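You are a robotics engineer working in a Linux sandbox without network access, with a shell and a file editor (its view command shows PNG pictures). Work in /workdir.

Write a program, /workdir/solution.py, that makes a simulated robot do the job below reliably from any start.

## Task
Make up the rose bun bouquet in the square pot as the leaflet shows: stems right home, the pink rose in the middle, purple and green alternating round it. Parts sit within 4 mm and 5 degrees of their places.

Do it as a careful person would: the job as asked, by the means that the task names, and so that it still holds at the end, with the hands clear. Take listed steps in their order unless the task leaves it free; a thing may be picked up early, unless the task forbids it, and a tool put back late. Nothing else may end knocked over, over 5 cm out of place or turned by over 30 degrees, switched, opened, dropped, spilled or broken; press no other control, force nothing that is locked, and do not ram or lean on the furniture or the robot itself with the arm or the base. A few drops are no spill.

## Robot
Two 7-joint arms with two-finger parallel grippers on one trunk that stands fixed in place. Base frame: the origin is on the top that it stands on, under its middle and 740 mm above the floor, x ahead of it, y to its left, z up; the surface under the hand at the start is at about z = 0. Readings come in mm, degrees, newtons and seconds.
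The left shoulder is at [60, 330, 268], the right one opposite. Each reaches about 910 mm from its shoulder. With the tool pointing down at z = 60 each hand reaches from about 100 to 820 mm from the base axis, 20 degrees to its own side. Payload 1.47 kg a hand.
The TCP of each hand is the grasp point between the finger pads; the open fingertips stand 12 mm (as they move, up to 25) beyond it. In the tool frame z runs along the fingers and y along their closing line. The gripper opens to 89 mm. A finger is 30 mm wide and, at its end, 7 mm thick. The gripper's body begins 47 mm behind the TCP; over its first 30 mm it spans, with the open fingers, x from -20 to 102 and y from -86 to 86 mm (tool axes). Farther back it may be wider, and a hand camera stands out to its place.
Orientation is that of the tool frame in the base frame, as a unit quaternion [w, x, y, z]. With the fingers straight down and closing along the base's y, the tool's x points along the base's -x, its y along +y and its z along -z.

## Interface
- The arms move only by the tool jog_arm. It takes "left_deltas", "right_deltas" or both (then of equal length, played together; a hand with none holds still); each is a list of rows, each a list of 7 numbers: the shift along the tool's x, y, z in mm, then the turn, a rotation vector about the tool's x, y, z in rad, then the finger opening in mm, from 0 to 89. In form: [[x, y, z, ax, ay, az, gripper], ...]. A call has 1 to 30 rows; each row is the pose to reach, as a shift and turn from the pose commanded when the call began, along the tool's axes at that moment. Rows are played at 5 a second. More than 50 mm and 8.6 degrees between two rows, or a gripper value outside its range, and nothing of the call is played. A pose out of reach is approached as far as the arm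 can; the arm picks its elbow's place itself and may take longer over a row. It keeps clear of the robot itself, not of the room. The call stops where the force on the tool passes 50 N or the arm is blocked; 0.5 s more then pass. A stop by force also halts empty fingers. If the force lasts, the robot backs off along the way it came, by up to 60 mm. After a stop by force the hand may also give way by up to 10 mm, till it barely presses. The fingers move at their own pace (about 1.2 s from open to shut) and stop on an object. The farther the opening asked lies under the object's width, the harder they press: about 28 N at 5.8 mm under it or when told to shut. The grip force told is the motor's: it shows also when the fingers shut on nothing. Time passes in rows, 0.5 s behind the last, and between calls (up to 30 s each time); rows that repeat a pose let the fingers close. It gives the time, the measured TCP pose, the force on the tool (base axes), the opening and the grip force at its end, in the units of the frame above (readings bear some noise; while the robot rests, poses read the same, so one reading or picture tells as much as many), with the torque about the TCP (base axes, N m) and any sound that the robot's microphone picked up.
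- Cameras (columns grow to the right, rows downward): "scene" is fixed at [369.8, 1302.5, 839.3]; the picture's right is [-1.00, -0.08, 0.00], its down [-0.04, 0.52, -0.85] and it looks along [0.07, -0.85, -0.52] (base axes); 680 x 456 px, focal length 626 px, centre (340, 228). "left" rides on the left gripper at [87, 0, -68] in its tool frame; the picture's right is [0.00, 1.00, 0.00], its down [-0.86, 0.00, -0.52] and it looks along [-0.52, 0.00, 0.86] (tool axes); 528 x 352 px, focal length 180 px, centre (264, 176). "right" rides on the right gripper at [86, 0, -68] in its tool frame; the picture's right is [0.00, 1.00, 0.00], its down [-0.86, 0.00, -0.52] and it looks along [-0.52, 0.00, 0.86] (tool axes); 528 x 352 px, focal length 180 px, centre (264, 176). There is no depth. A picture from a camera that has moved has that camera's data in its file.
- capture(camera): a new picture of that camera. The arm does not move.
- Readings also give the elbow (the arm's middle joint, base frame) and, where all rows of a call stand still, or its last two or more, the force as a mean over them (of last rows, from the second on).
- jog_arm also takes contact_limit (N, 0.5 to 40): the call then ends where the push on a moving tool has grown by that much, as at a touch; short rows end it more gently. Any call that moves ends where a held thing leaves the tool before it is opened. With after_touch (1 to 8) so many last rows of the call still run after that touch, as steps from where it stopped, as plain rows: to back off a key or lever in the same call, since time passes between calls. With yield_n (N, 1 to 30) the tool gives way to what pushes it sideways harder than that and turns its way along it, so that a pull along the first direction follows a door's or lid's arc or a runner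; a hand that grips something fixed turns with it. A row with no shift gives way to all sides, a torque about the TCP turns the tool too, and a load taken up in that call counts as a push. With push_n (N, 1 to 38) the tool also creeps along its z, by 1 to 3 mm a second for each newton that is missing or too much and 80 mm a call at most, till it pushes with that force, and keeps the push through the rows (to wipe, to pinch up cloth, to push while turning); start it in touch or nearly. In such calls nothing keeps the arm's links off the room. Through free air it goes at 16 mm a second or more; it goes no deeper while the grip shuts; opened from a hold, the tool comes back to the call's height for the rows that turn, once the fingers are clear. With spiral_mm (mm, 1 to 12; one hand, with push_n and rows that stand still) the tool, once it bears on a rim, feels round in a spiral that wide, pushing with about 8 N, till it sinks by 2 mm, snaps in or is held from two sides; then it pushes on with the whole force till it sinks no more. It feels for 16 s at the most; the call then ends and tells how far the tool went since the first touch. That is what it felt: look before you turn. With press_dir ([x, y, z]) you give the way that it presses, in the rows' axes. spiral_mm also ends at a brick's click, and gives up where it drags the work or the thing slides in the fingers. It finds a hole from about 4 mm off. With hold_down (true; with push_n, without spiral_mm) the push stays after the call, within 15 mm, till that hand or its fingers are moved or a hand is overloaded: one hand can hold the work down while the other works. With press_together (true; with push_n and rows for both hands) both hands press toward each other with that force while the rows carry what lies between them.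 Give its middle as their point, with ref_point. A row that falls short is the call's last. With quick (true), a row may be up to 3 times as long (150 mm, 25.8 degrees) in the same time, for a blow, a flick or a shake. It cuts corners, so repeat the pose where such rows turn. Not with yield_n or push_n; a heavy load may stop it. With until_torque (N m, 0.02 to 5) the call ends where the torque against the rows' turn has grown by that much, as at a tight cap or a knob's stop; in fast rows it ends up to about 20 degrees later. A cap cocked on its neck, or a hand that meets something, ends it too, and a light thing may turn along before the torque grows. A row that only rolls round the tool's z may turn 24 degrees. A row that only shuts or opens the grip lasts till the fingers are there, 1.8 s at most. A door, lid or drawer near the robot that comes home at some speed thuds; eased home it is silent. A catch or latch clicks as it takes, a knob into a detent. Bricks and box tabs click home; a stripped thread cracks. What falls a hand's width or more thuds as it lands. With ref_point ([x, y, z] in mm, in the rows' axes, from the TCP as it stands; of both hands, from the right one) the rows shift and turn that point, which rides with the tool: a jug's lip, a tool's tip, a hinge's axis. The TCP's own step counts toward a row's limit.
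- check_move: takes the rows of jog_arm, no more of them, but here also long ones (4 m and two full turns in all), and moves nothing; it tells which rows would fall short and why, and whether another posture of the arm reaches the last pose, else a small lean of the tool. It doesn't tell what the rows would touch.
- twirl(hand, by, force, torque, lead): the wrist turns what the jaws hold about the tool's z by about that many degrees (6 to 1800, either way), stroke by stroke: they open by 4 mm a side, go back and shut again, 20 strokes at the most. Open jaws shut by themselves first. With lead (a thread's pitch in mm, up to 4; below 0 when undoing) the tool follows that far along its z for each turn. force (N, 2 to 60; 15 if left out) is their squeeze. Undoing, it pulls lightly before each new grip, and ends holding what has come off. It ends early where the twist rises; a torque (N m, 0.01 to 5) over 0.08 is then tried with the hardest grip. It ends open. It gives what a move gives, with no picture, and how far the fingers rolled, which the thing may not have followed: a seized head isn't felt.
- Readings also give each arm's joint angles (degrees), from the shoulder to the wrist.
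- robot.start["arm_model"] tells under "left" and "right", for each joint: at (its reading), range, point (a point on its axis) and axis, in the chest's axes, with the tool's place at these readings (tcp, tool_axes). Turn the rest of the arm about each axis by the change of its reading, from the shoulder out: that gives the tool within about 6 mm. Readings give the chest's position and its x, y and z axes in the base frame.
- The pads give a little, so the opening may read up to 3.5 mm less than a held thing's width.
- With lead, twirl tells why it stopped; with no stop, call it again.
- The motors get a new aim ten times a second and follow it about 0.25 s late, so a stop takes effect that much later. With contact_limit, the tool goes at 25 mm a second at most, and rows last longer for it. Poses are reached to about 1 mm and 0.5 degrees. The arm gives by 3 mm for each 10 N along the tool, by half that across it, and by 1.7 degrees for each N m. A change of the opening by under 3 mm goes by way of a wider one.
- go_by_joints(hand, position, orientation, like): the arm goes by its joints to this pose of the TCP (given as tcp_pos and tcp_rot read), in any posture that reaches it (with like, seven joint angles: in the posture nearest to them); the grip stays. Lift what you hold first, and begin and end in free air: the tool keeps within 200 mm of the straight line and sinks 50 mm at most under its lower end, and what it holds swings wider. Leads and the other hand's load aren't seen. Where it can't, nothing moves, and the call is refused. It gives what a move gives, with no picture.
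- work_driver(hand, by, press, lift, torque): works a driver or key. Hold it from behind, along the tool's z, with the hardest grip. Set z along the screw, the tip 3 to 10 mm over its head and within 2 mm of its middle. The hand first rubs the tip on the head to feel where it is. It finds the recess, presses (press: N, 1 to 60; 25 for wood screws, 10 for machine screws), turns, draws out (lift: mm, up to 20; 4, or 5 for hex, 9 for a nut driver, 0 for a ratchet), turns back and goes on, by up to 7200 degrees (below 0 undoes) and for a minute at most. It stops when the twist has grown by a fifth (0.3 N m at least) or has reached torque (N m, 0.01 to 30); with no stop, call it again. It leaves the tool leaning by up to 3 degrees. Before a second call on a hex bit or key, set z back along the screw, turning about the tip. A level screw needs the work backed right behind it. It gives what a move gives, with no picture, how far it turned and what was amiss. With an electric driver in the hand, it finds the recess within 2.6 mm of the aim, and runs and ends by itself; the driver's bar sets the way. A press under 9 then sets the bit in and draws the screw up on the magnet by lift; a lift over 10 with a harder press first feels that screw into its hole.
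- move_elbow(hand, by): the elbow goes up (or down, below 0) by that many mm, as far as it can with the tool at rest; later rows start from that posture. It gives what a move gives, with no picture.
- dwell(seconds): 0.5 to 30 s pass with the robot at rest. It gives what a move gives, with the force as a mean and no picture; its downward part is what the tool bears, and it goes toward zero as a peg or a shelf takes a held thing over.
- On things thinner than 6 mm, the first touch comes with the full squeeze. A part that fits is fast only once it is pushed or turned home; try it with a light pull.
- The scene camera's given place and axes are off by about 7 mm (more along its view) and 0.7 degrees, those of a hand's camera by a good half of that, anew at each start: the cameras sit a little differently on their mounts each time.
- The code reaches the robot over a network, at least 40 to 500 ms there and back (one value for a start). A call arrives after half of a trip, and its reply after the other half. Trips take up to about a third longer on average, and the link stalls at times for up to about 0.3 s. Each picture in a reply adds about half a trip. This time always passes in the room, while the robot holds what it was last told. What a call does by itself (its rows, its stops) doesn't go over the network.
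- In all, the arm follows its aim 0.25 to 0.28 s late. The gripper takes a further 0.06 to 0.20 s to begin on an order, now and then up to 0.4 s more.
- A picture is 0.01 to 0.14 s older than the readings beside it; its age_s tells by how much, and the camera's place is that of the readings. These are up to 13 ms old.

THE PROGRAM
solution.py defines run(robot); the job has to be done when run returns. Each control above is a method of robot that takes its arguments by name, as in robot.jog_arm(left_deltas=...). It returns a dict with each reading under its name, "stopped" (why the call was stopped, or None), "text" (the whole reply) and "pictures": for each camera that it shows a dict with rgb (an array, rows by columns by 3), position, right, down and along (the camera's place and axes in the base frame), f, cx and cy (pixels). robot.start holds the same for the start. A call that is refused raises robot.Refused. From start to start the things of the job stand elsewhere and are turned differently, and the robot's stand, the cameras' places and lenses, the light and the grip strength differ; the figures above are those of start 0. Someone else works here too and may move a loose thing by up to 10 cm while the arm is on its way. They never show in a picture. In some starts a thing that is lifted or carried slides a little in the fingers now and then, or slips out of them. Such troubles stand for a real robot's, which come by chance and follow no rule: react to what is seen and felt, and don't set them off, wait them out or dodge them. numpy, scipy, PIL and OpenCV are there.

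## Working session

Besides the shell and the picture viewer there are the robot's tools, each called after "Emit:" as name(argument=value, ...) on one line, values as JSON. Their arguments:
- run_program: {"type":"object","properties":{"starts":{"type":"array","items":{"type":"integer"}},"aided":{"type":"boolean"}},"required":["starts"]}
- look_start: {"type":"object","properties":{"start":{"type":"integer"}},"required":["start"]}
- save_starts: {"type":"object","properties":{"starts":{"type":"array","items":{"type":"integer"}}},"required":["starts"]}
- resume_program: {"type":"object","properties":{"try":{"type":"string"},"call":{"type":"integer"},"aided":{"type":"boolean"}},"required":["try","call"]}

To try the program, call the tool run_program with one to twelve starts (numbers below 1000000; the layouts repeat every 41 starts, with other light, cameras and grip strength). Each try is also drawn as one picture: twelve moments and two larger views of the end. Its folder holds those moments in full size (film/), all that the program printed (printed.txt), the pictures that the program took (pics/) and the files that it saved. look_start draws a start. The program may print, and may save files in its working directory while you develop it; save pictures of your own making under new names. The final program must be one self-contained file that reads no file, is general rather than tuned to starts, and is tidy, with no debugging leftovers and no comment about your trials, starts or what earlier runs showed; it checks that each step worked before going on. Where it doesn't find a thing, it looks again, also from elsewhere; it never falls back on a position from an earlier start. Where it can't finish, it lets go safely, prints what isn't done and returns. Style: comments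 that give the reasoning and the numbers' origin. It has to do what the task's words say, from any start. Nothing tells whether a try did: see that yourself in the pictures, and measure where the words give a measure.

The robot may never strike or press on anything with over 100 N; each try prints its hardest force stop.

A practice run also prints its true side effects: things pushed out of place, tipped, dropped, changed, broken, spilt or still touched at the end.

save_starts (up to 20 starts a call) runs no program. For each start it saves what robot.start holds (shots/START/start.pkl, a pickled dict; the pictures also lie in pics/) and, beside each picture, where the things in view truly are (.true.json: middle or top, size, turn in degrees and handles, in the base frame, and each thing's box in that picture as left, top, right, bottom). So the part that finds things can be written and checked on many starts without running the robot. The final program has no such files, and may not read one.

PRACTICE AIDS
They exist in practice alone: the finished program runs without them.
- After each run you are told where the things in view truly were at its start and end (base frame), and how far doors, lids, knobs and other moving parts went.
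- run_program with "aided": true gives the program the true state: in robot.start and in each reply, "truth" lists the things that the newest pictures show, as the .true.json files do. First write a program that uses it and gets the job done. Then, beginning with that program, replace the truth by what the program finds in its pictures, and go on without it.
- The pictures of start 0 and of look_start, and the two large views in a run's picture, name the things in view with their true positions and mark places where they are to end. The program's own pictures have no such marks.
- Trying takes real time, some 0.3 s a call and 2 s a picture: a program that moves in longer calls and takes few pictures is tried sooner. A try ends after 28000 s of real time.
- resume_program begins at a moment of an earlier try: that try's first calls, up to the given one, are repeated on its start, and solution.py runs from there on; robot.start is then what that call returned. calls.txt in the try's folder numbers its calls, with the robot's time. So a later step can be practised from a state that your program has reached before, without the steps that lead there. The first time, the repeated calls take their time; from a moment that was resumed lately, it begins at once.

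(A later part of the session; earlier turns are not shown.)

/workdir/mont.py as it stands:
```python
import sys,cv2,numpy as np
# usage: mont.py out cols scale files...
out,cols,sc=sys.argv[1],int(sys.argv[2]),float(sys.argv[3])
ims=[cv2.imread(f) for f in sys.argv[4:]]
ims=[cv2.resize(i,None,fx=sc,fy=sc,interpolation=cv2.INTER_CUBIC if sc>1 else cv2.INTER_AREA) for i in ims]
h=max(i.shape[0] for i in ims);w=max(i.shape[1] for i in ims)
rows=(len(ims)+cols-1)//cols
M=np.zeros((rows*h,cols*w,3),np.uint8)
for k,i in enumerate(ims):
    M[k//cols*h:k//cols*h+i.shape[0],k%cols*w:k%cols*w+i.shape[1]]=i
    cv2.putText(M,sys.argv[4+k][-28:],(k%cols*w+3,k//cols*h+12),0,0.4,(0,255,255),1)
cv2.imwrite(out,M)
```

View /workdir/v/a.png

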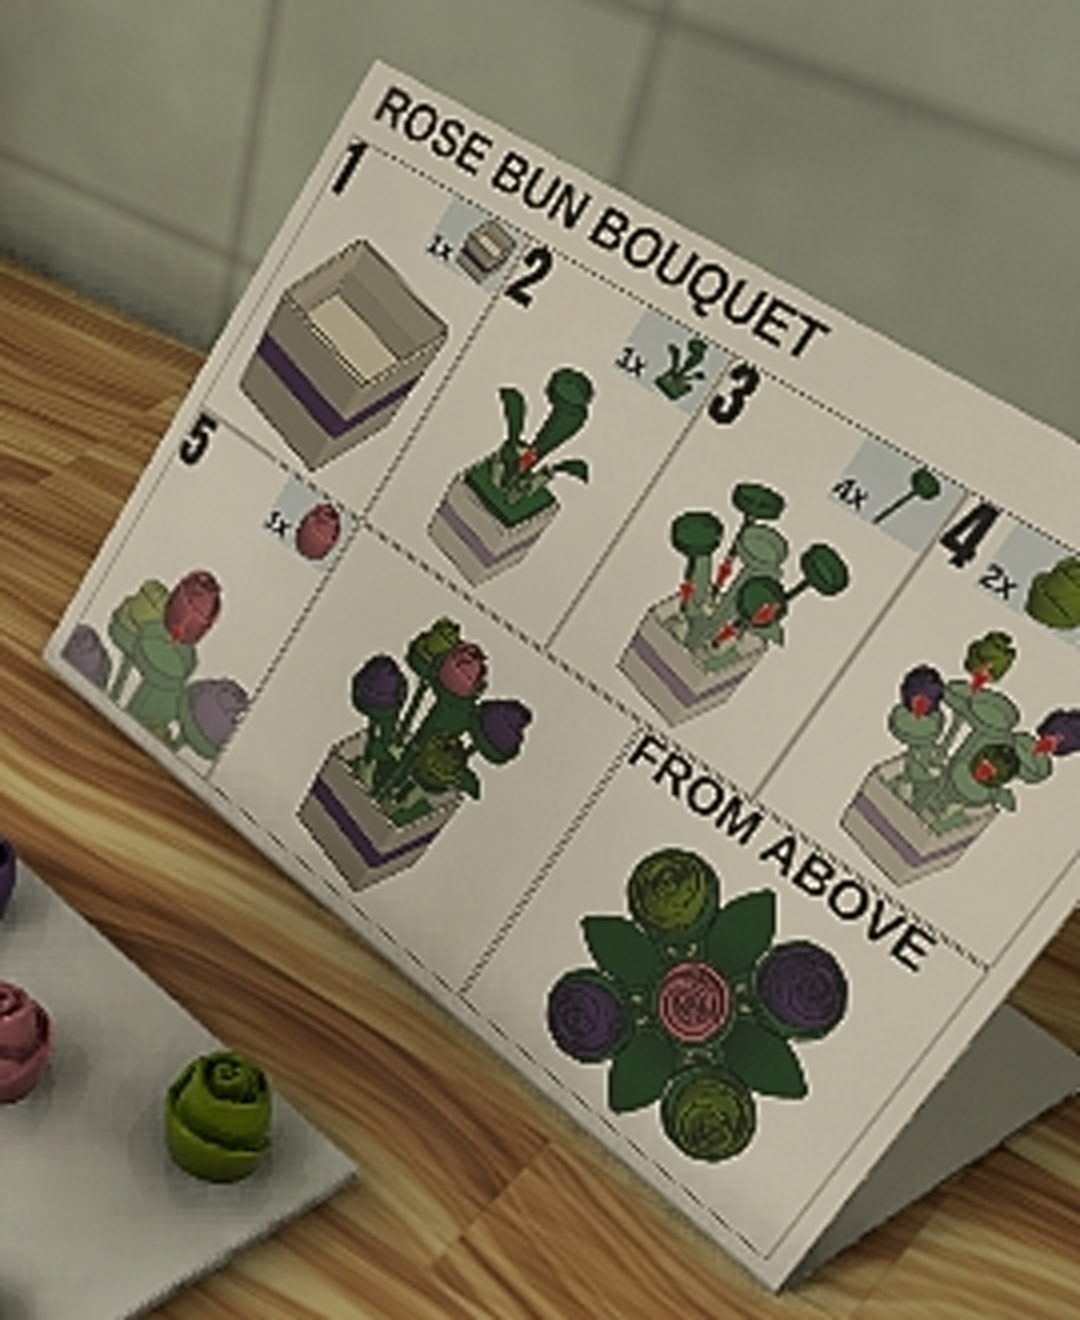

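View /workdir/v/b.png

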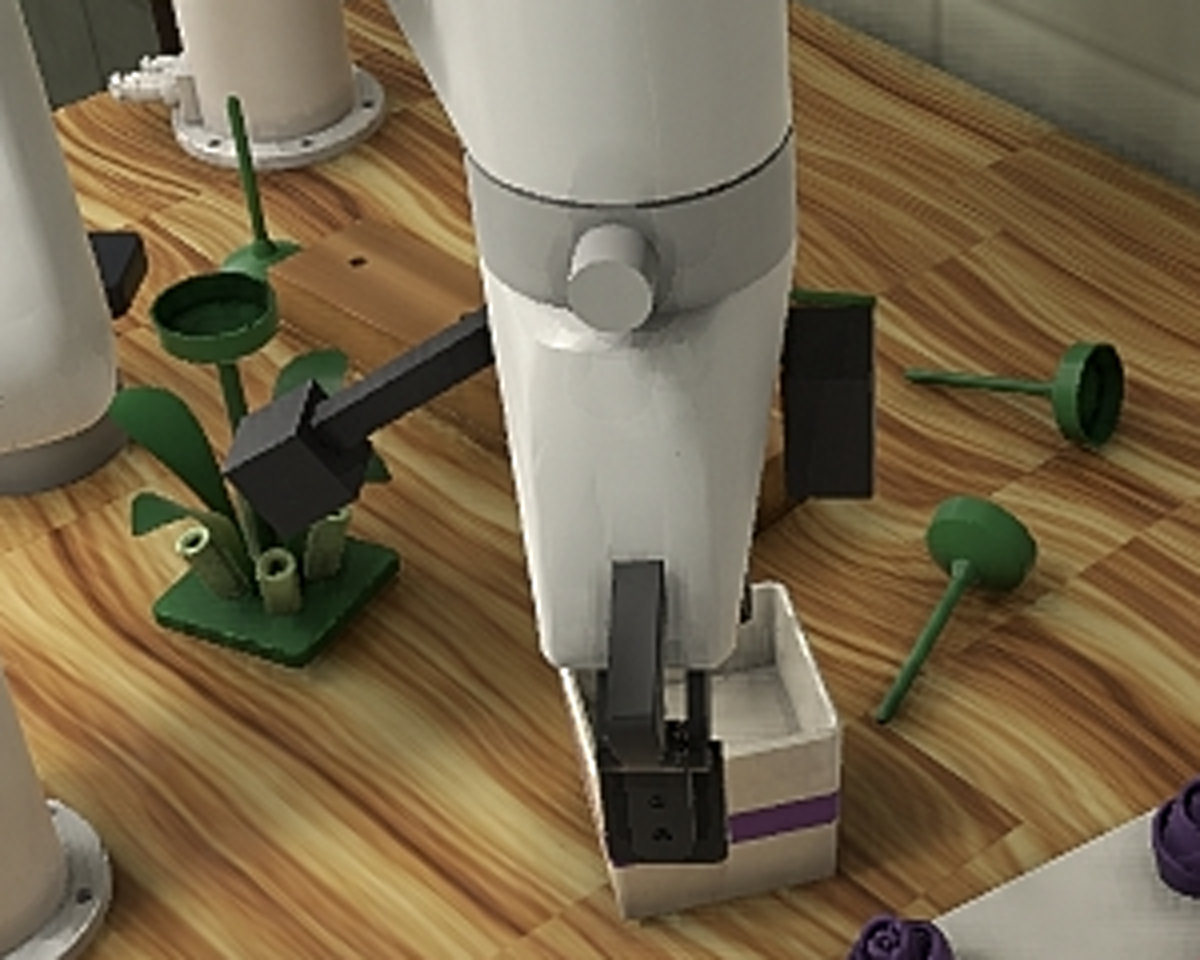

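```bash
cd /workdir; cat > explib.py <<'E'
import numpy as np, time, pickle
from scipy.spatial.transform import Rotation as Rot
def q2R(q): return Rot.from_quat([q[1],q[2],q[3],q[0]]).as_matrix()
def R2q(R):
    q=Rot.from_matrix(R).as_quat(); return [float(q[3]),float(q[0]),float(q[1]),float(q[2])]
def unit(v): v=np.asarray(v,float); return v/np.linalg.norm(v)
def frame(z,xhint):
    z=unit(z); x=unit(np.asarray(xhint,float)-z*np.dot(z,xhint)); return np.column_stack([x,np.cross(z,x),z])
CAMP=np.array([86.5,0,-68.]); CAMR=np.array([[0,1,0],[-0.856,0,-0.517],[-0.517,0,0.856]]).T
def look_pose(eye,target,downhint):
    a=unit(np.array(target,float)-eye); d=unit(np.array(downhint,float)-a*np.dot(a,downhint)); Rc=np.column_stack([np.cross(d,a),d,a])
    R=Rot.from_matrix(Rc@CAMR.T).as_matrix(); return np.array(eye,float)-R@CAMP,R
E
cat explib.py > solution.py; cat >> solution.py <<'E'
def run(robot):
    print([a for a in dir(robot) if not a.startswith('_')])
    print(robot.start.keys())
    t=time.time(); r=robot.jog_arm(left_deltas=[[0,0,-20,0,0,0,89]]); print(time.time()-t); print(r['text']); print(r.keys(), r['pictures'].keys())
    t=time.time(); r=robot.check_move(left_deltas=[[-600,0,200,0,0,0,89]]); print(time.time()-t); print({k:v for k,v in r.items()})
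    t=time.time(); r=robot.check_move(left_deltas=[[-60,0,20,0,0,0,89]]); print(time.time()-t); print({k:v for k,v in r.items()})
    log=[]
    def view(h,eye,tg,dh):
        p,R=look_pose(np.array(eye,float),tg,dh)
        try:
            t=time.time(); r=robot.go_by_joints(hand=h,position=[float(x) for x in p],orientation=R2q(R)); print(time.time()-t,p,r['text'])
        except robot.Refused as e:
            print('refused',e); return
        t=time.time(); r=robot.capture(camera=h); print(time.time()-t, r['text'])
        log.append(r)
    H=np.array([498,368,0.]); P=np.array([346,177,0.])
    view('left',H+[0,0,330],H,[1,0,0])
    view('left',H+[-120,0,260],H+[0,0,60],[0,0,-1]) if 0 else None
    view('left',H+[-110,0,280],H+[0,0,60],[1,0,0])
    view('left',H+[-150,0,200],H+[0,0,80],[1,0,1])
    view('left',H+[-170,0,130],H+[0,0,60],[1,0,1])
    view('left',H+[-170,0,300],H+[0,0,60],[1,0,1])
    view('left',P+[0,0,240],P,[1,0,0])
    view('left',P+[-100,0,190],P+[0,0,60],[1,0,0])
    view('left',[480,50,160],[558,29,15],[1,0,0])
    view('left',[400,200,400],[558,200,15],[1,0,0])
    L=np.array([437,-232,133.]); n=np.array([np.cos(np.radians(143)),np.sin(np.radians(143)),0])
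    view('right',L+n*220+[0,0,170],L,-n)
    view('right',[240,-54,200],[240,-54,0],[1,0,0])
    pickle.dump(log,open('log.pkl','wb'))
E
```

```text
(no output)
```

Emit:
run_program(starts=[0], aided=true)

```text
start 0: the program ran to its end; ended at 24 s after 25 calls; force stops 0; side effects: none; picture: runs/004_start0/film.png
truly, at the start (base frame, mm): square gift pot middle [346.0, 177.0, 44.0], turned 163.0 degrees; stem holder middle [498.0, 368.0, 82.0], turned -129.0 degrees; pink steamed rose middle [240.0, -54.0, 29.0], turned -129.0 degrees; cupped stem middle [774.0, 354.0, 15.0], turned 153.0 degrees; purple steamed rose middle [208.0, 25.0, 29.0], turned 84.0 degrees; cupped stem middle [792.0, 177.0, 15.0], turned 39.0 degrees; green steamed rose middle [117.0, -48.0, 25.0], turned 58.0 degrees; cupped stem middle [655.0, 148.0, 15.0], turned -13.0 degrees; purple steamed rose middle [335.0, -37.0, 29.0], turned -37.0 degrees; cupped stem middle [558.0, 29.0, 15.0], turned 42.0 degrees; green steamed rose middle [229.0, -142.0, 29.0], turned 81.0 degrees; leaflet middle [437.0, -232.0, 133.0], turned -127.0 degrees; stem rack middle [624.0, 249.0, 20.0], turned -145.0 degrees; bun board middle [240.0, -54.0, 4.0], turned -129.0 degrees
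truly, at the end (base frame, mm): square gift pot middle [389.0, 116.0, 47.0], turned 166.0 degrees; stem holder middle [500.0, 369.0, 82.0], turned -128.0 degrees; pink steamed rose middle [240.0, -54.0, 29.0], turned -129.0 degrees; cupped stem middle [774.0, 354.0, 15.0], turned 153.0 degrees; purple steamed rose middle [208.0, 25.0, 29.0], turned 84.0 degrees; cupped stem middle [792.0, 177.0, 15.0], turned 39.0 degrees; green steamed rose middle [117.0, -48.0, 25.0], turned 58.0 degrees; cupped stem middle [655.0, 148.0, 15.0], turned -13.0 degrees; purple steamed rose middle [335.0, -37.0, 29.0], turned -37.0 degrees; cupped stem middle [558.0, 29.0, 15.0], turned 42.0 degrees; green steamed rose middle [229.0, -142.0, 29.0], turned 81.0 degrees; bun board middle [240.0, -54.0, 4.0], turned -129.0 degrees; leaflet middle [437.0, -232.0, 133.0], turned -127.0 degrees; stem rack middle [624.0, 249.0, 20.0], turned -145.0 degrees
8, 561.2]
chest position: [-0.0, 0.1, 268.0]
chest axes: [[1.0, -0.0001, 0.0], [0.0001, 1.0, 0.0], [0.0, 0.0, 1.0]]
0.8308730125427246 taken
0.8408660888671875 [475.05335857 200.         319.54353123] time: 20.5
left_tcp_pos: [474.8, 200.0, 319.5]
left_tcp_rot: [-0.077, 0.001, 0.997, -0.003]
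left_ft_force: [0.4, 0.5, 0.4]
left_wrist_torque: [0.01, 0.03, 0.0]
left_width: 88.7
left_finger_force: 0.0
left_joint angles: [-55.5, 54.9, 111.1, 98.5, -43.8, 106.7, -124.3]
left_elbow: [231.2, 489.7, 454.4]
right_tcp_pos: [376.4, -107.3, 365.4]
right_tcp_rot: [0.0, 0.0, 1.0, 0.0]
right_ft_force: [0.8, -0.9, 0.5]
right_wrist_torque: [0.01, 0.0, 0.0]
right_width: 89.0
right_finger_force: 0.0
right_joint angles: [50.3, -17.8, -12.5, 112.0, -3.8, 85.4, -141.3]
right_elbow: [41.0, -368.8, 561.2]
chest position: [-0.0, 0.1, 268.0]
chest axes: [[1.0, 0.0002, 0.0], [-0.0002, 1.0, 0.0], [0.0, 0.0, 1.0]]
0.4223611354827881 taken
0.7359974384307861 [ 345.33455957 -162.92513611  270.83651906] time: 22.2
left_tcp_pos: [474.8, 199.9, 319.4]
left_tcp_rot: [-0.078, 0.002, 0.997, -0.001]
left_ft_force: [-0.4, 0.0, 0.4]
left_wrist_torque: [-0.01, -0.03, 0.01]
left_width: 88.7
left_finger_force: 0.0
left_joint angles: [-55.3, 54.8, 110.9, 98.3, -43.7, 106.9, -124.4]
left_elbow: [231.1, 491.4, 450.4]
right_tcp_pos: [345.2, -162.9, 271.3]
right_tcp_rot: [0.176, 0.311, 0.932, -0.058]
right_ft_force: [0.2, 0.6, 0.4]
right_wrist_torque: [-0.02, -0.02, 0.03]
right_width: 89.0
right_finger_force: 0.0
right_joint angles: [16.6, -36.7, 22.3, 143.7, -7.8, 64.4, -104.6]
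right_elbow: [-77.4, -351.1, 532.3]
chest position: [-0.0, 0.1, 268.0]
chest axes: [[1.0, 0.0, 0.0], [0.0, 1.0, 0.0], [0.0, 0.0, 1.0]]
0.3941624164581299 taken
0.7863376140594482 [278.88751391 -54.          97.07278658] time: 24.3
left_tcp_pos: [474.9, 199.9, 319.3]
left_tcp_rot: [-0.078, 0.002, 0.997, -0.001]
left_ft_force: [-0.3, 0.8, -0.7]
left_wrist_torque: [0.01, 0.02, 0.0]
left_width: 88.7
left_finger_force: 0.0
left_joint angles: [-55.3, 54.8, 110.9, 98.4, -43.7, 106.9, -124.4]
left_elbow: [231.1, 491.4, 450.4]
right_tcp_pos: [278.9, -53.2, 97.3]
right_tcp_rot: [-0.267, -0.003, 0.964, 0.001]
right_ft_force: [0.3, 0.1, 0.1]
right_wrist_torque: [0.0, 0.03, 0.0]
right_width: 89.0
right_finger_force: 0.1
right_joint angles: [-26.4, 20.2, 68.2, 131.7, 2.8, 63.6, -137.6]
right_elbow: [188.1, -336.7, 534.3]
chest position: [-0.0, 0.1, 268.0]
chest axes: [[1.0, 0.0, 0.0], [0.0, 1.0, 0.0], [0.0, 0.0, 1.0]]
0.6278138160705566 taken
```

```bash
cd /workdir; ls runs/004_start0 runs/004_start0/pics; cat runs/004_start0/calls.txt | cut -c1-250; head -c 4500 runs/004_start0/printed.txt; grep -n -i "refused\|stop" runs/004_start0/printed.txt | cut -c1-200
```

```text
runs/004_start0:
calls.txt
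film
film.png
log.pkl
pics
printed.txt
solution.py

runs/004_start0/pics:
000_left.json
000_left.png
000_right.json
000_right.png
000_scene.json
000_scene.png
005_left.json
005_left.png
008_left.json
008_left.png
010_left.json
010_left.png
012_left.json
012_left.png
015_left.json
015_left.png
017_left.json
017_left.png
019_left.json
019_left.png
022_left.json
022_left.png
024_left.json
024_left.png
026_right.json
026_right.png
029_right.json
029_right.png
1 0.8 s jog_arm
2 0.9 s check_move
3 1.0 s check_move
4 4.5 s go_by_joints
5 4.6 s capture
6 6.6 s go_by_joints
7 6.7 s capture
8 8.2 s go_by_joints
9 8.3 s capture
10 10.4 s go_by_joints
11 10.5 s capture
12 12.5 s go_by_joints
13 12.6 s capture
14 14.2 s go_by_joints
15 14.3 s capture
16 15.9 s go_by_joints
17 16.1 s capture
18 18.3 s go_by_joints
19 18.4 s capture
20 20.5 s go_by_joints
21 20.6 s capture
22 22.2 s go_by_joints
23 22.3 s capture
24 24.3 s go_by_joints
25 24.4 s capture
['Refused', 'start']
dict_keys(['stopped', 'text', 'time', 'left_tcp_pos', 'left_tcp_rot', 'left_ft_force', 'left_wrist_torque', 'left_width', 'left_finger_force', 'left_joint angles', 'left_elbow', 'right_tcp_pos', 'right_tcp_rot', 'right_ft_force', 'right_wrist_torque', 'right_width', 'right_finger_force', 'right_joint angles', 'right_elbow', 'chest position', 'chest axes', 'truth', 'pictures', 'arm_model'])
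0.3662254810333252
time: 0.8
left_tcp_pos: [429.5, 172.3, 325.5]
left_tcp_rot: [0.0, 0.0, 1.0, 0.0]
left_ft_force: [-0.4, 0.9, -0.4]
left_wrist_torque: [0.01, 0.01, 0.01]
left_width: 88.7
left_finger_force: 0.1
left_joint angles: [31.5, -15.1, -7.2, 116.5, -1.9, 78.5, -155.2]
left_elbow: [41.6, 349.6, 564.4]
right_tcp_pos: [376.4, -107.5, 365.4]
right_tcp_rot: [0.0, 0.0, 1.0, 0.0]
right_ft_force: [0.7, 0.5, -0.6]
right_wrist_torque: [0.0, 0.0, 0.01]
right_width: 89.0
right_finger_force: 0.1
right_joint angles: [50.3, -17.8, -12.5, 112.0, -3.8, 85.4, -141.3]
right_elbow: [41.4, -367.7, 562.2]
left joints allow a turn about the tool's z of: [20.0, -340.0]
chest position: [-0.0, 0.1, 268.0]
chest axes: [[1.0, 0.0, 0.0], [0.0, 1.0, 0.0], [0.0, 0.0, 1.0]]
dict_keys(['stopped', 'text', 'time', 'left_tcp_pos', 'left_tcp_rot', 'left_ft_force', 'left_wrist_torque', 'left_width', 'left_finger_force', 'left_joint angles', 'left_elbow', 'right_tcp_pos', 'right_tcp_rot', 'right_ft_force', 'right_wrist_torque', 'right_width', 'right_finger_force', 'right_joint angles', 'right_elbow', "left joints allow a turn about the tool's z of", 'chest position', 'chest axes', 'truth', 'pictures']) dict_keys([])
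0.2754545211791992
{'stopped': None, 'text': 'left hand would fall short: row 1 (row 1: the arm is stretched; short by 312.0 mm and 0.0 degrees; no clear posture reaches the last pose from here)', 'left hand would fall short': 'row 1 (row 1: the arm is stretched; short by 312.0 mm and 0.0 degrees; no clear posture reaches the last pose from here)', 'truth': [{'name': 'square gift pot', 'centre': [346.0, 177.0, 44.0], 'size': [100.0, 100.0, 87.0], 'yaw': 163.0, 'tilt': 0, 'foot_top_z': [0.0, 87.0]}, {'name': 'stem holder', 'centre': [498.0, 368.0, 82.0], 'size': [156.0, 156.0, 163.0], 'yaw': -129.0, 'tilt': 0, 'foot_top_z': [0.0, 163.0]}, {'name': 'pink steamed rose', 'centre': [240.0, -54.0, 29.0], 'size': [49.0, 49.0, 41.0], 'yaw': -129.0, 'tilt': 0, 'foot_top_z': [8.0, 49.0]}, {'name': 'cupped stem', 'centre': [774.0, 354.0, 15.0], 'size': [55.0, 52.0, 115.0], 'yaw': 153.0, 'tilt': 78, 'foot_top_z': [-30.0, 60.0]}, {'name': 'purple steamed rose', 'centre': [208.0, 25.0, 29.0], 'size': [49.0, 49.0, 41.0], 'yaw': 84.0, 'tilt': 0, 'foot_top_z': [8.0, 49.0]}, {'name': 'cupped stem', 'centre': [792.0, 177.0, 15.0], 'size': [55.0, 52.0, 115.0], 'yaw': 39.0, 'tilt': 78, 'foot_top_z': [-25.0, 55.0]}, {'name': 'green steamed rose', 'centre': [117.0, -48.0, 25.0], 'size': [49.0, 49.0, 41.0], 'yaw': 58.0, 'tilt': 17, 'foot_top_z': [-3.0, 53.0]}, {'name': 'cupped stem', 'centre': [655.0, 148.0, 15.0], 'size': [55.0, 52.0, 115.0], 'yaw': -13.0, 'tilt': 78, 'foot_top_z': [-25.0, 55.0]}, {'name': 'purple steamed rose', 'centre': [335.0, -37.0, 29.0], 'size': [49.0, 49.0, 41.0], 'yaw': -37.0, 'tilt': 0, 'foot_top_z': [8.0, 49.0]}, {'name': 'cupped stem', 'centre': [558.0, 29.0, 15.0], 'size': [55.0, 52.0, 115.0], 'yaw': 42.0, 'tilt': 78, 'foot_top_z': [-25.0, 55.0]}, {'name': 'green steamed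 rose', 'centre': [229.0, -142.0, 29.0], 'size': [49.0, 49.0, 41.0], 'yaw': 81.0, 'tilt': 0, 'foot_top_z': [8.0, 49.0]}, {'name': 'leaflet', 'centre': [437.0, -232.0, 133.0], 'size': [420.0, 193.0, 265.0], 'yaw': -127.0, 'tilt': 0, 'foot_top_z': [0.0, 265.0]}, {'name': 'stem rack', 'centre': [624.0, 249.0, 20.0], 'size': [320.0, 70.0, 40.0], 'yaw': -145.0, 'tilt': 0, 'foot_top_z': [0.0, 40.0]}, {'name': 'bun board', 'centre': [240.0, -54.0, 4.0], 'size': [230.0, 170.0, 8.0], 'yaw': -129.0, 'tilt': 0, 'foot_top_z': [0.0, 8.0]}], 'pictures': {}}
0.14396309852600098
{'stopped': None, 'text': 'every row is in reach', 'every row is in reach': '', 'truth': [{'name': 'square gift pot', 'centre': [346.0, 177.0, 44.0], 'size': [100.0, 100.0, 87.0], 'yaw': 163.0, 'tilt': 0, 'foot_top_z': [0.0, 87.0]}, {'name': 'stem holder', 'centre': [498.0, 368.0, 82.0], 'size': [156.0, 156.0, 163.0], 'yaw': -129.0, 'tilt': 0, 'foot_top_z': [0.0, 163.0]}, {'name': 'pink steamed rose', 'centre': [240.0, -54.0, 29.0], 'size': [49.0, 49.0, 41.0], 'yaw': -129.0, 'tilt': 0, 'foot_top_z':1:['Refused', 'start']
2:dict_keys(['stopped', 'text', 'time', 'left_tcp_pos', 'left_tcp_rot', 'left_ft_force', 'left_wrist_torque', 'left_width', 'left_finger_force', 'left_joint angles', 'left_elbow', 'right_tcp_pos', 'ri
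24:dict_keys(['stopped', 'text', 'time', 'left_tcp_pos', 'left_tcp_rot', 'left_ft_force', 'left_wrist_torque', 'left_width', 'left_finger_force', 'left_joint angles', 'left_elbow', 'right_tcp_pos', 'r
26:{'stopped': None, 'text': 'left hand would fall short: row 1 (row 1: the arm is stretched; short by 312.0 mm and 0.0 degrees; no clear posture reaches the last pose from here)', 'left hand would fa
28:{'stopped': None, 'text': 'every row is in reach', 'every row is in reach': '', 'truth': [{'name': 'square gift pot', 'centre': [346.0, 177.0, 44.0], 'size': [100.0, 100.0, 87.0], 'yaw': 163.0, 'ti
```

View /workdir/runs/004_start0/film.png

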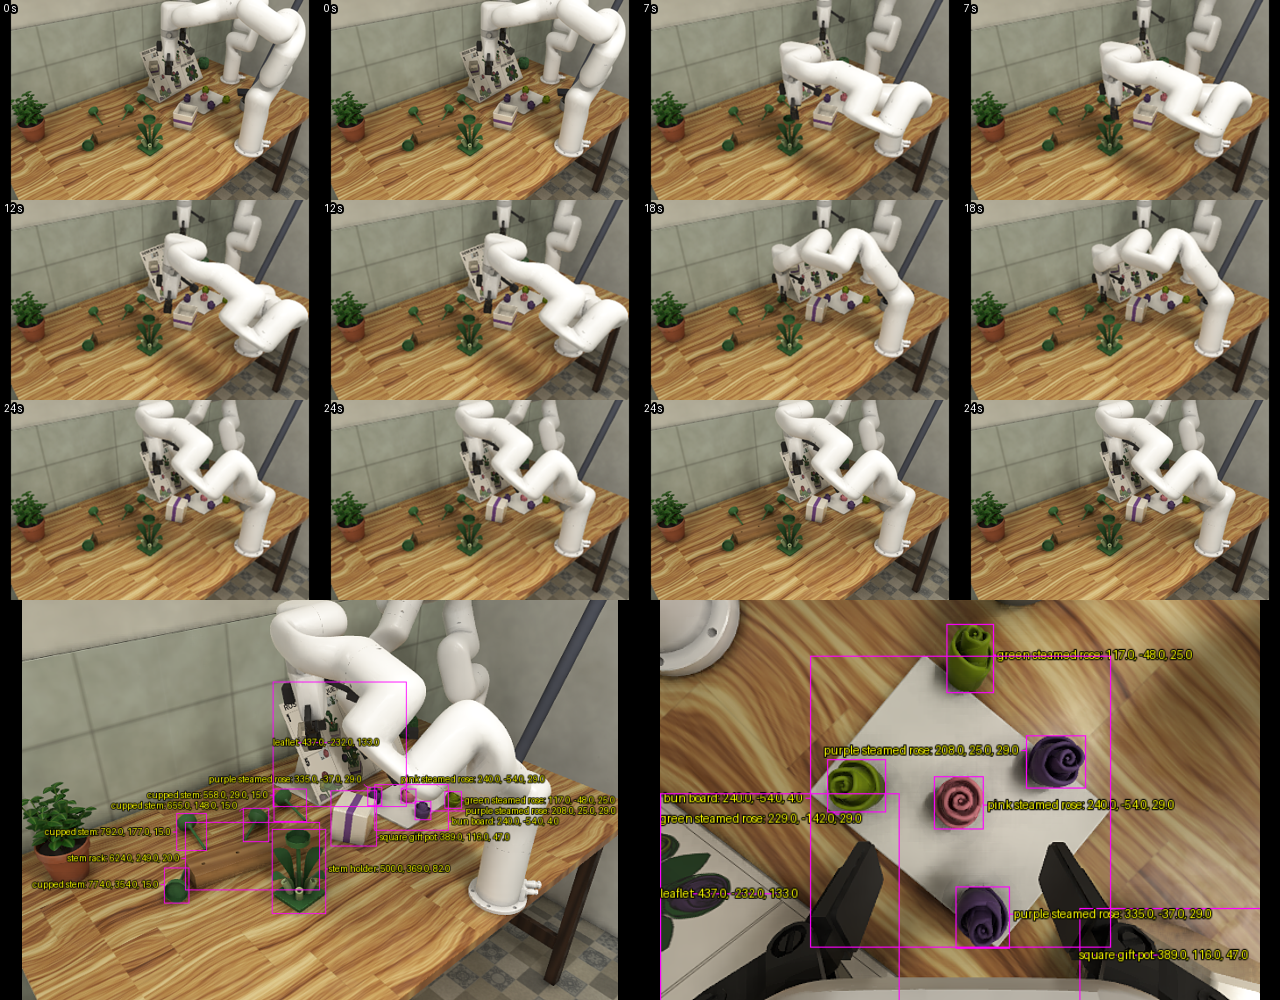

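```bash
cd /workdir; P=runs/004_start0/pics; python3 mont.py v/a.png 2 1.8 $P/{005,008,010,012}_left.png;  python3 mont.py v/b.png 2 1.8 $P/{017,019,022}_left.png $P/026_right.png
```

```text
(no output)
```

View /workdir/v/a.png

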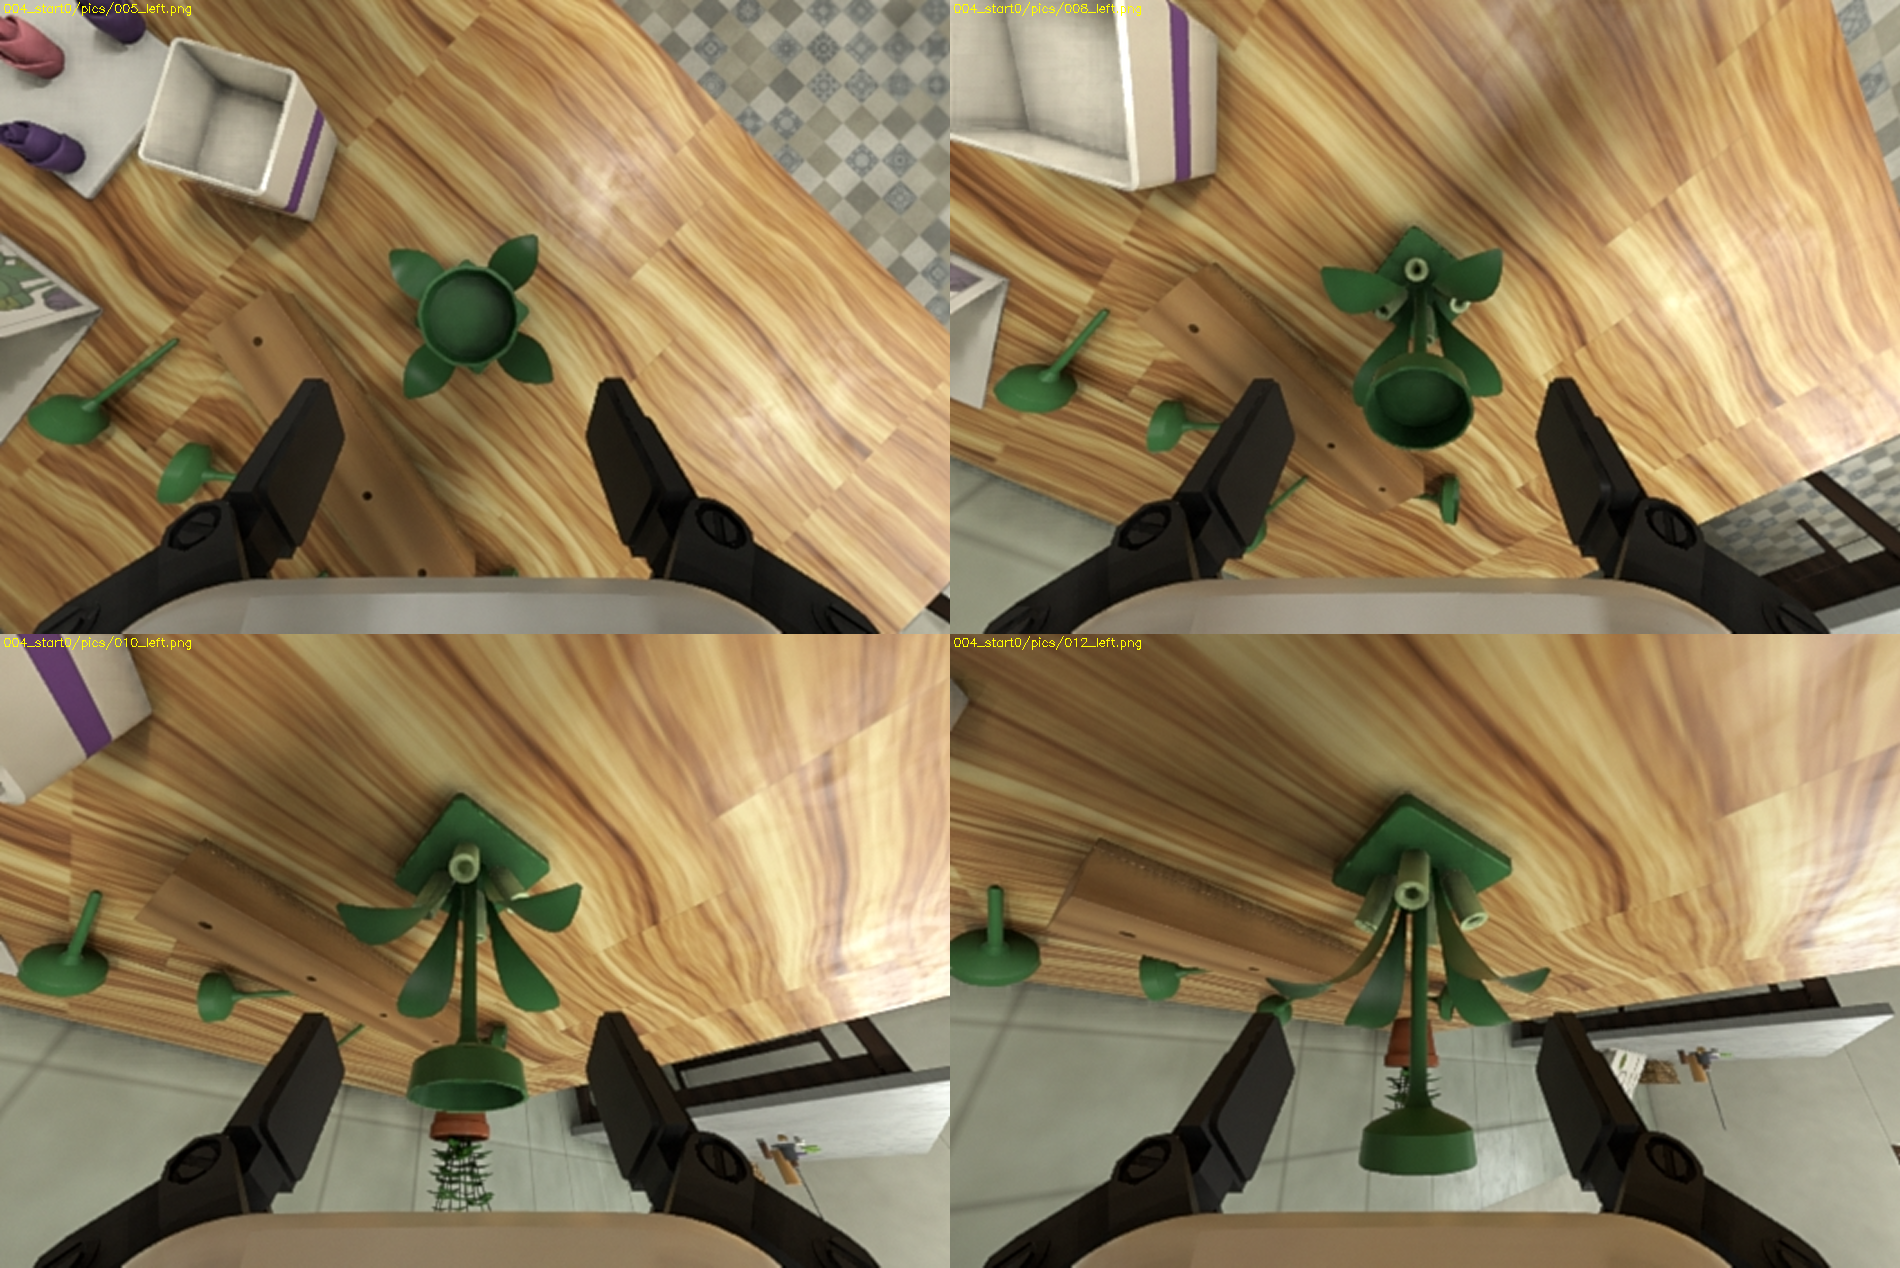

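View /workdir/v/b.png

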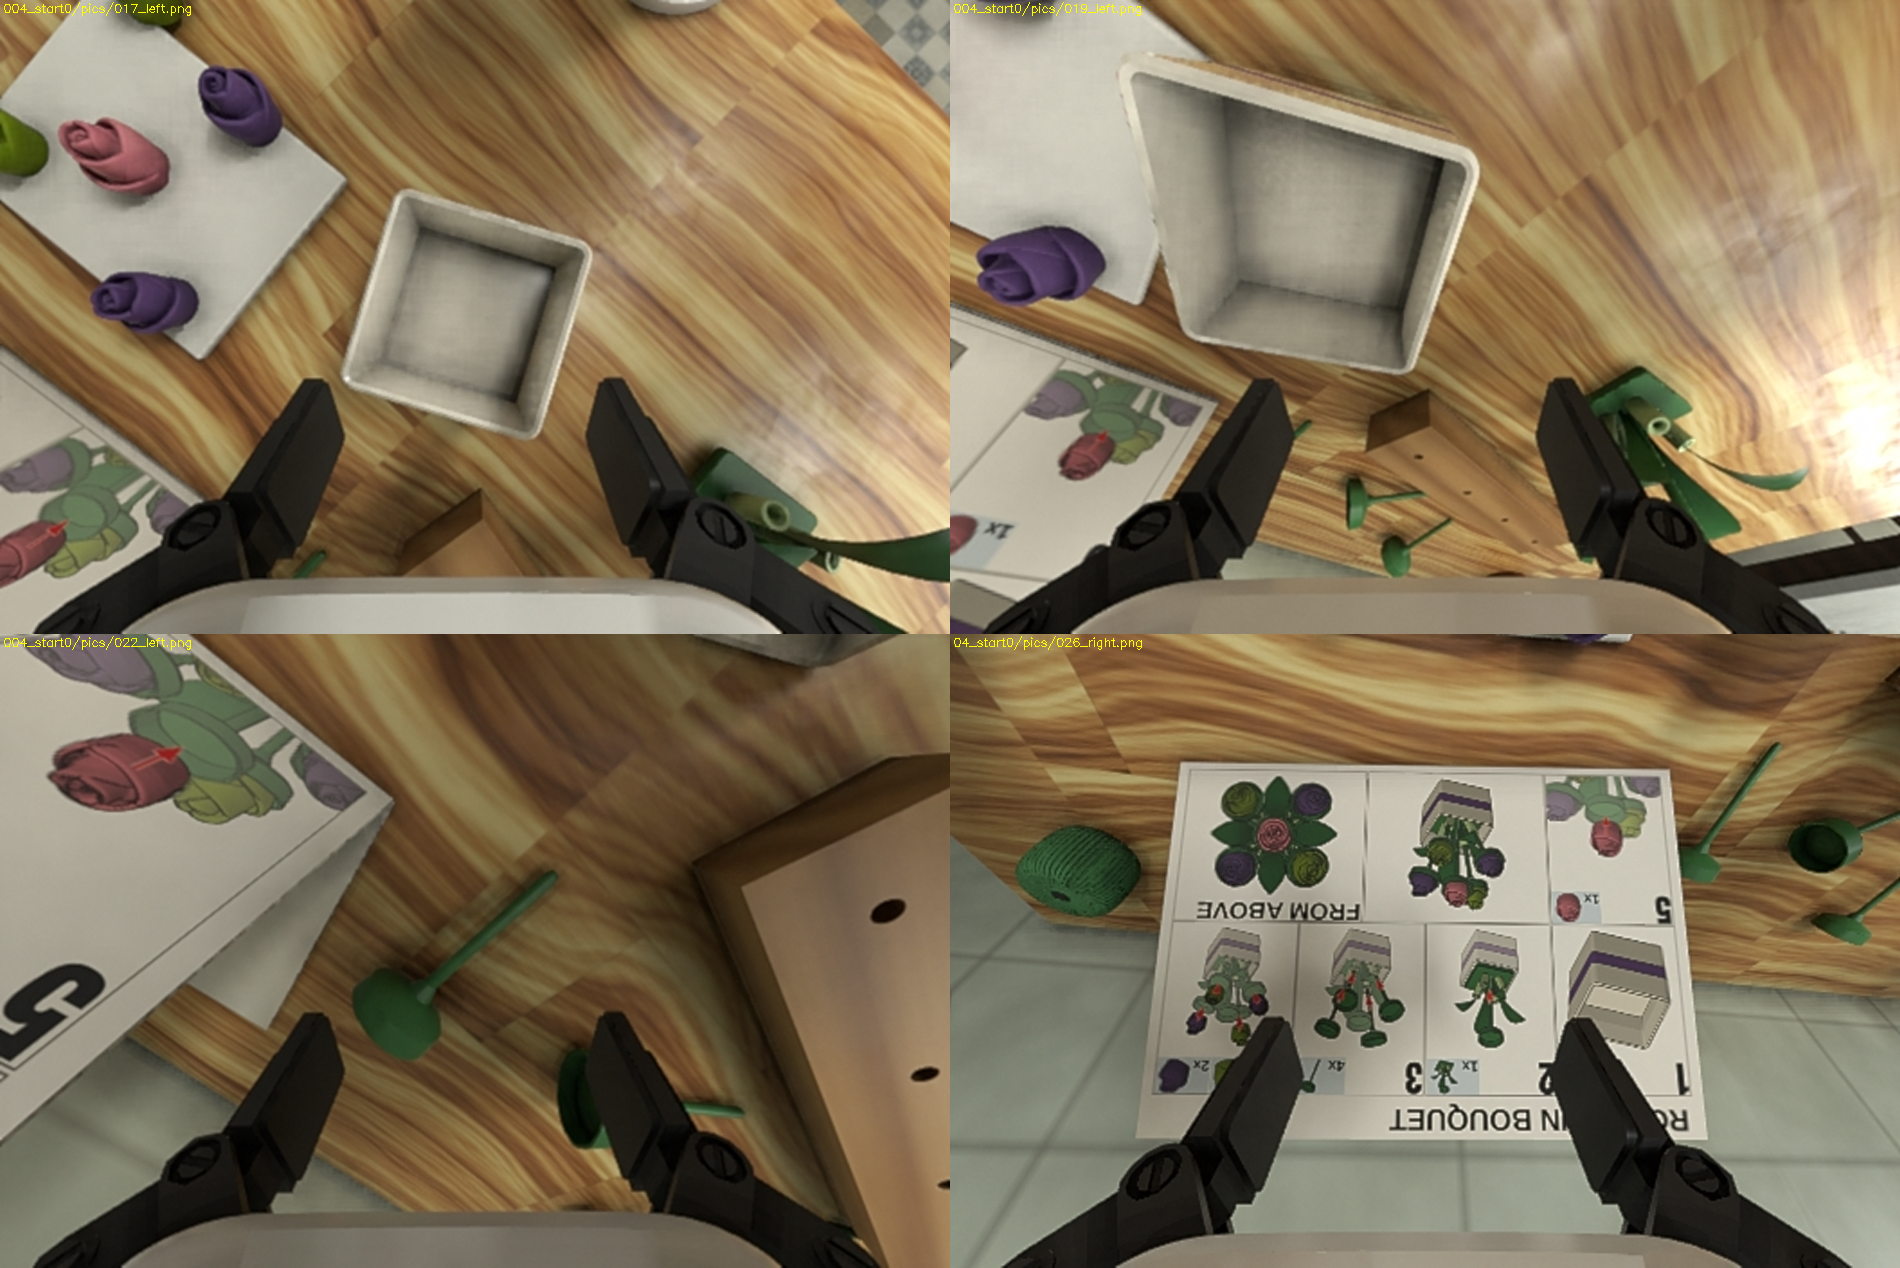

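```bash
cd /workdir; cat > ortho.py <<'E'
import pickle,cv2,numpy as np,json,glob,sys
def proj(p,X):
    d=X-p['position']; z=d@p['along']
    return (d@p['right'])/z*p['f']+p['cx'],(d@p['down'])/z*p['f']+p['cy'],z
ims=[]
for s in map(int,sys.argv[1:]):
    st=pickle.load(open(f'shots/{s}/start.pkl','rb'))
    xs=np.arange(1300,-500,-4.);ys=np.arange(1000,-1000,-4.)
    X=np.stack([*np.meshgrid(xs,ys,indexing='ij'),np.zeros((len(xs),len(ys)))],-1)
    out=np.zeros(X.shape,np.uint8)
    for c in ('right','left','scene'):
        p=st['pictures'][c];u,v,z=proj(p,X)
        im=cv2.remap(p['rgb'],u.astype('f4'),v.astype('f4'),cv2.INTER_LINEAR)
        ok=(z>0)&(u>0)&(v>0)&(u<p['rgb'].shape[1]-1)&(v<p['rgb'].shape[0]-1)
        out[ok]=im[ok]
    out=out[...,::-1].copy()
    def px(x,y): return int((1000-y)/4),int((1300-x)/4)
    for y in(330,-330): cv2.circle(out,px(60,y),16,(255,0,0),2); cv2.circle(out,px(60,y),181,(255,0,0),1)
    cv2.circle(out,px(0,0),5,(255,0,0),2)
    for h in('left','right'): cv2.circle(out,px(*st[h+'_tcp_pos'][:2]),5,(0,0,255),2);cv2.circle(out,px(*st[h+'_elbow'][:2]),5,(0,255,255),2)
    cv2.putText(out,str(s),(5,25),0,1,(0,255,255),2)
    ims.append(out)
while len(ims)%4: ims.append(ims[0]*0)
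cv2.imwrite('v/a.png',np.vstack([np.hstack(ims[i:i+4]) for i in range(0,len(ims),4)]))
E
python3 ortho.py 0 1 2 3 5 7 9 11 17 18 25 26
```

```text
(no output)
```

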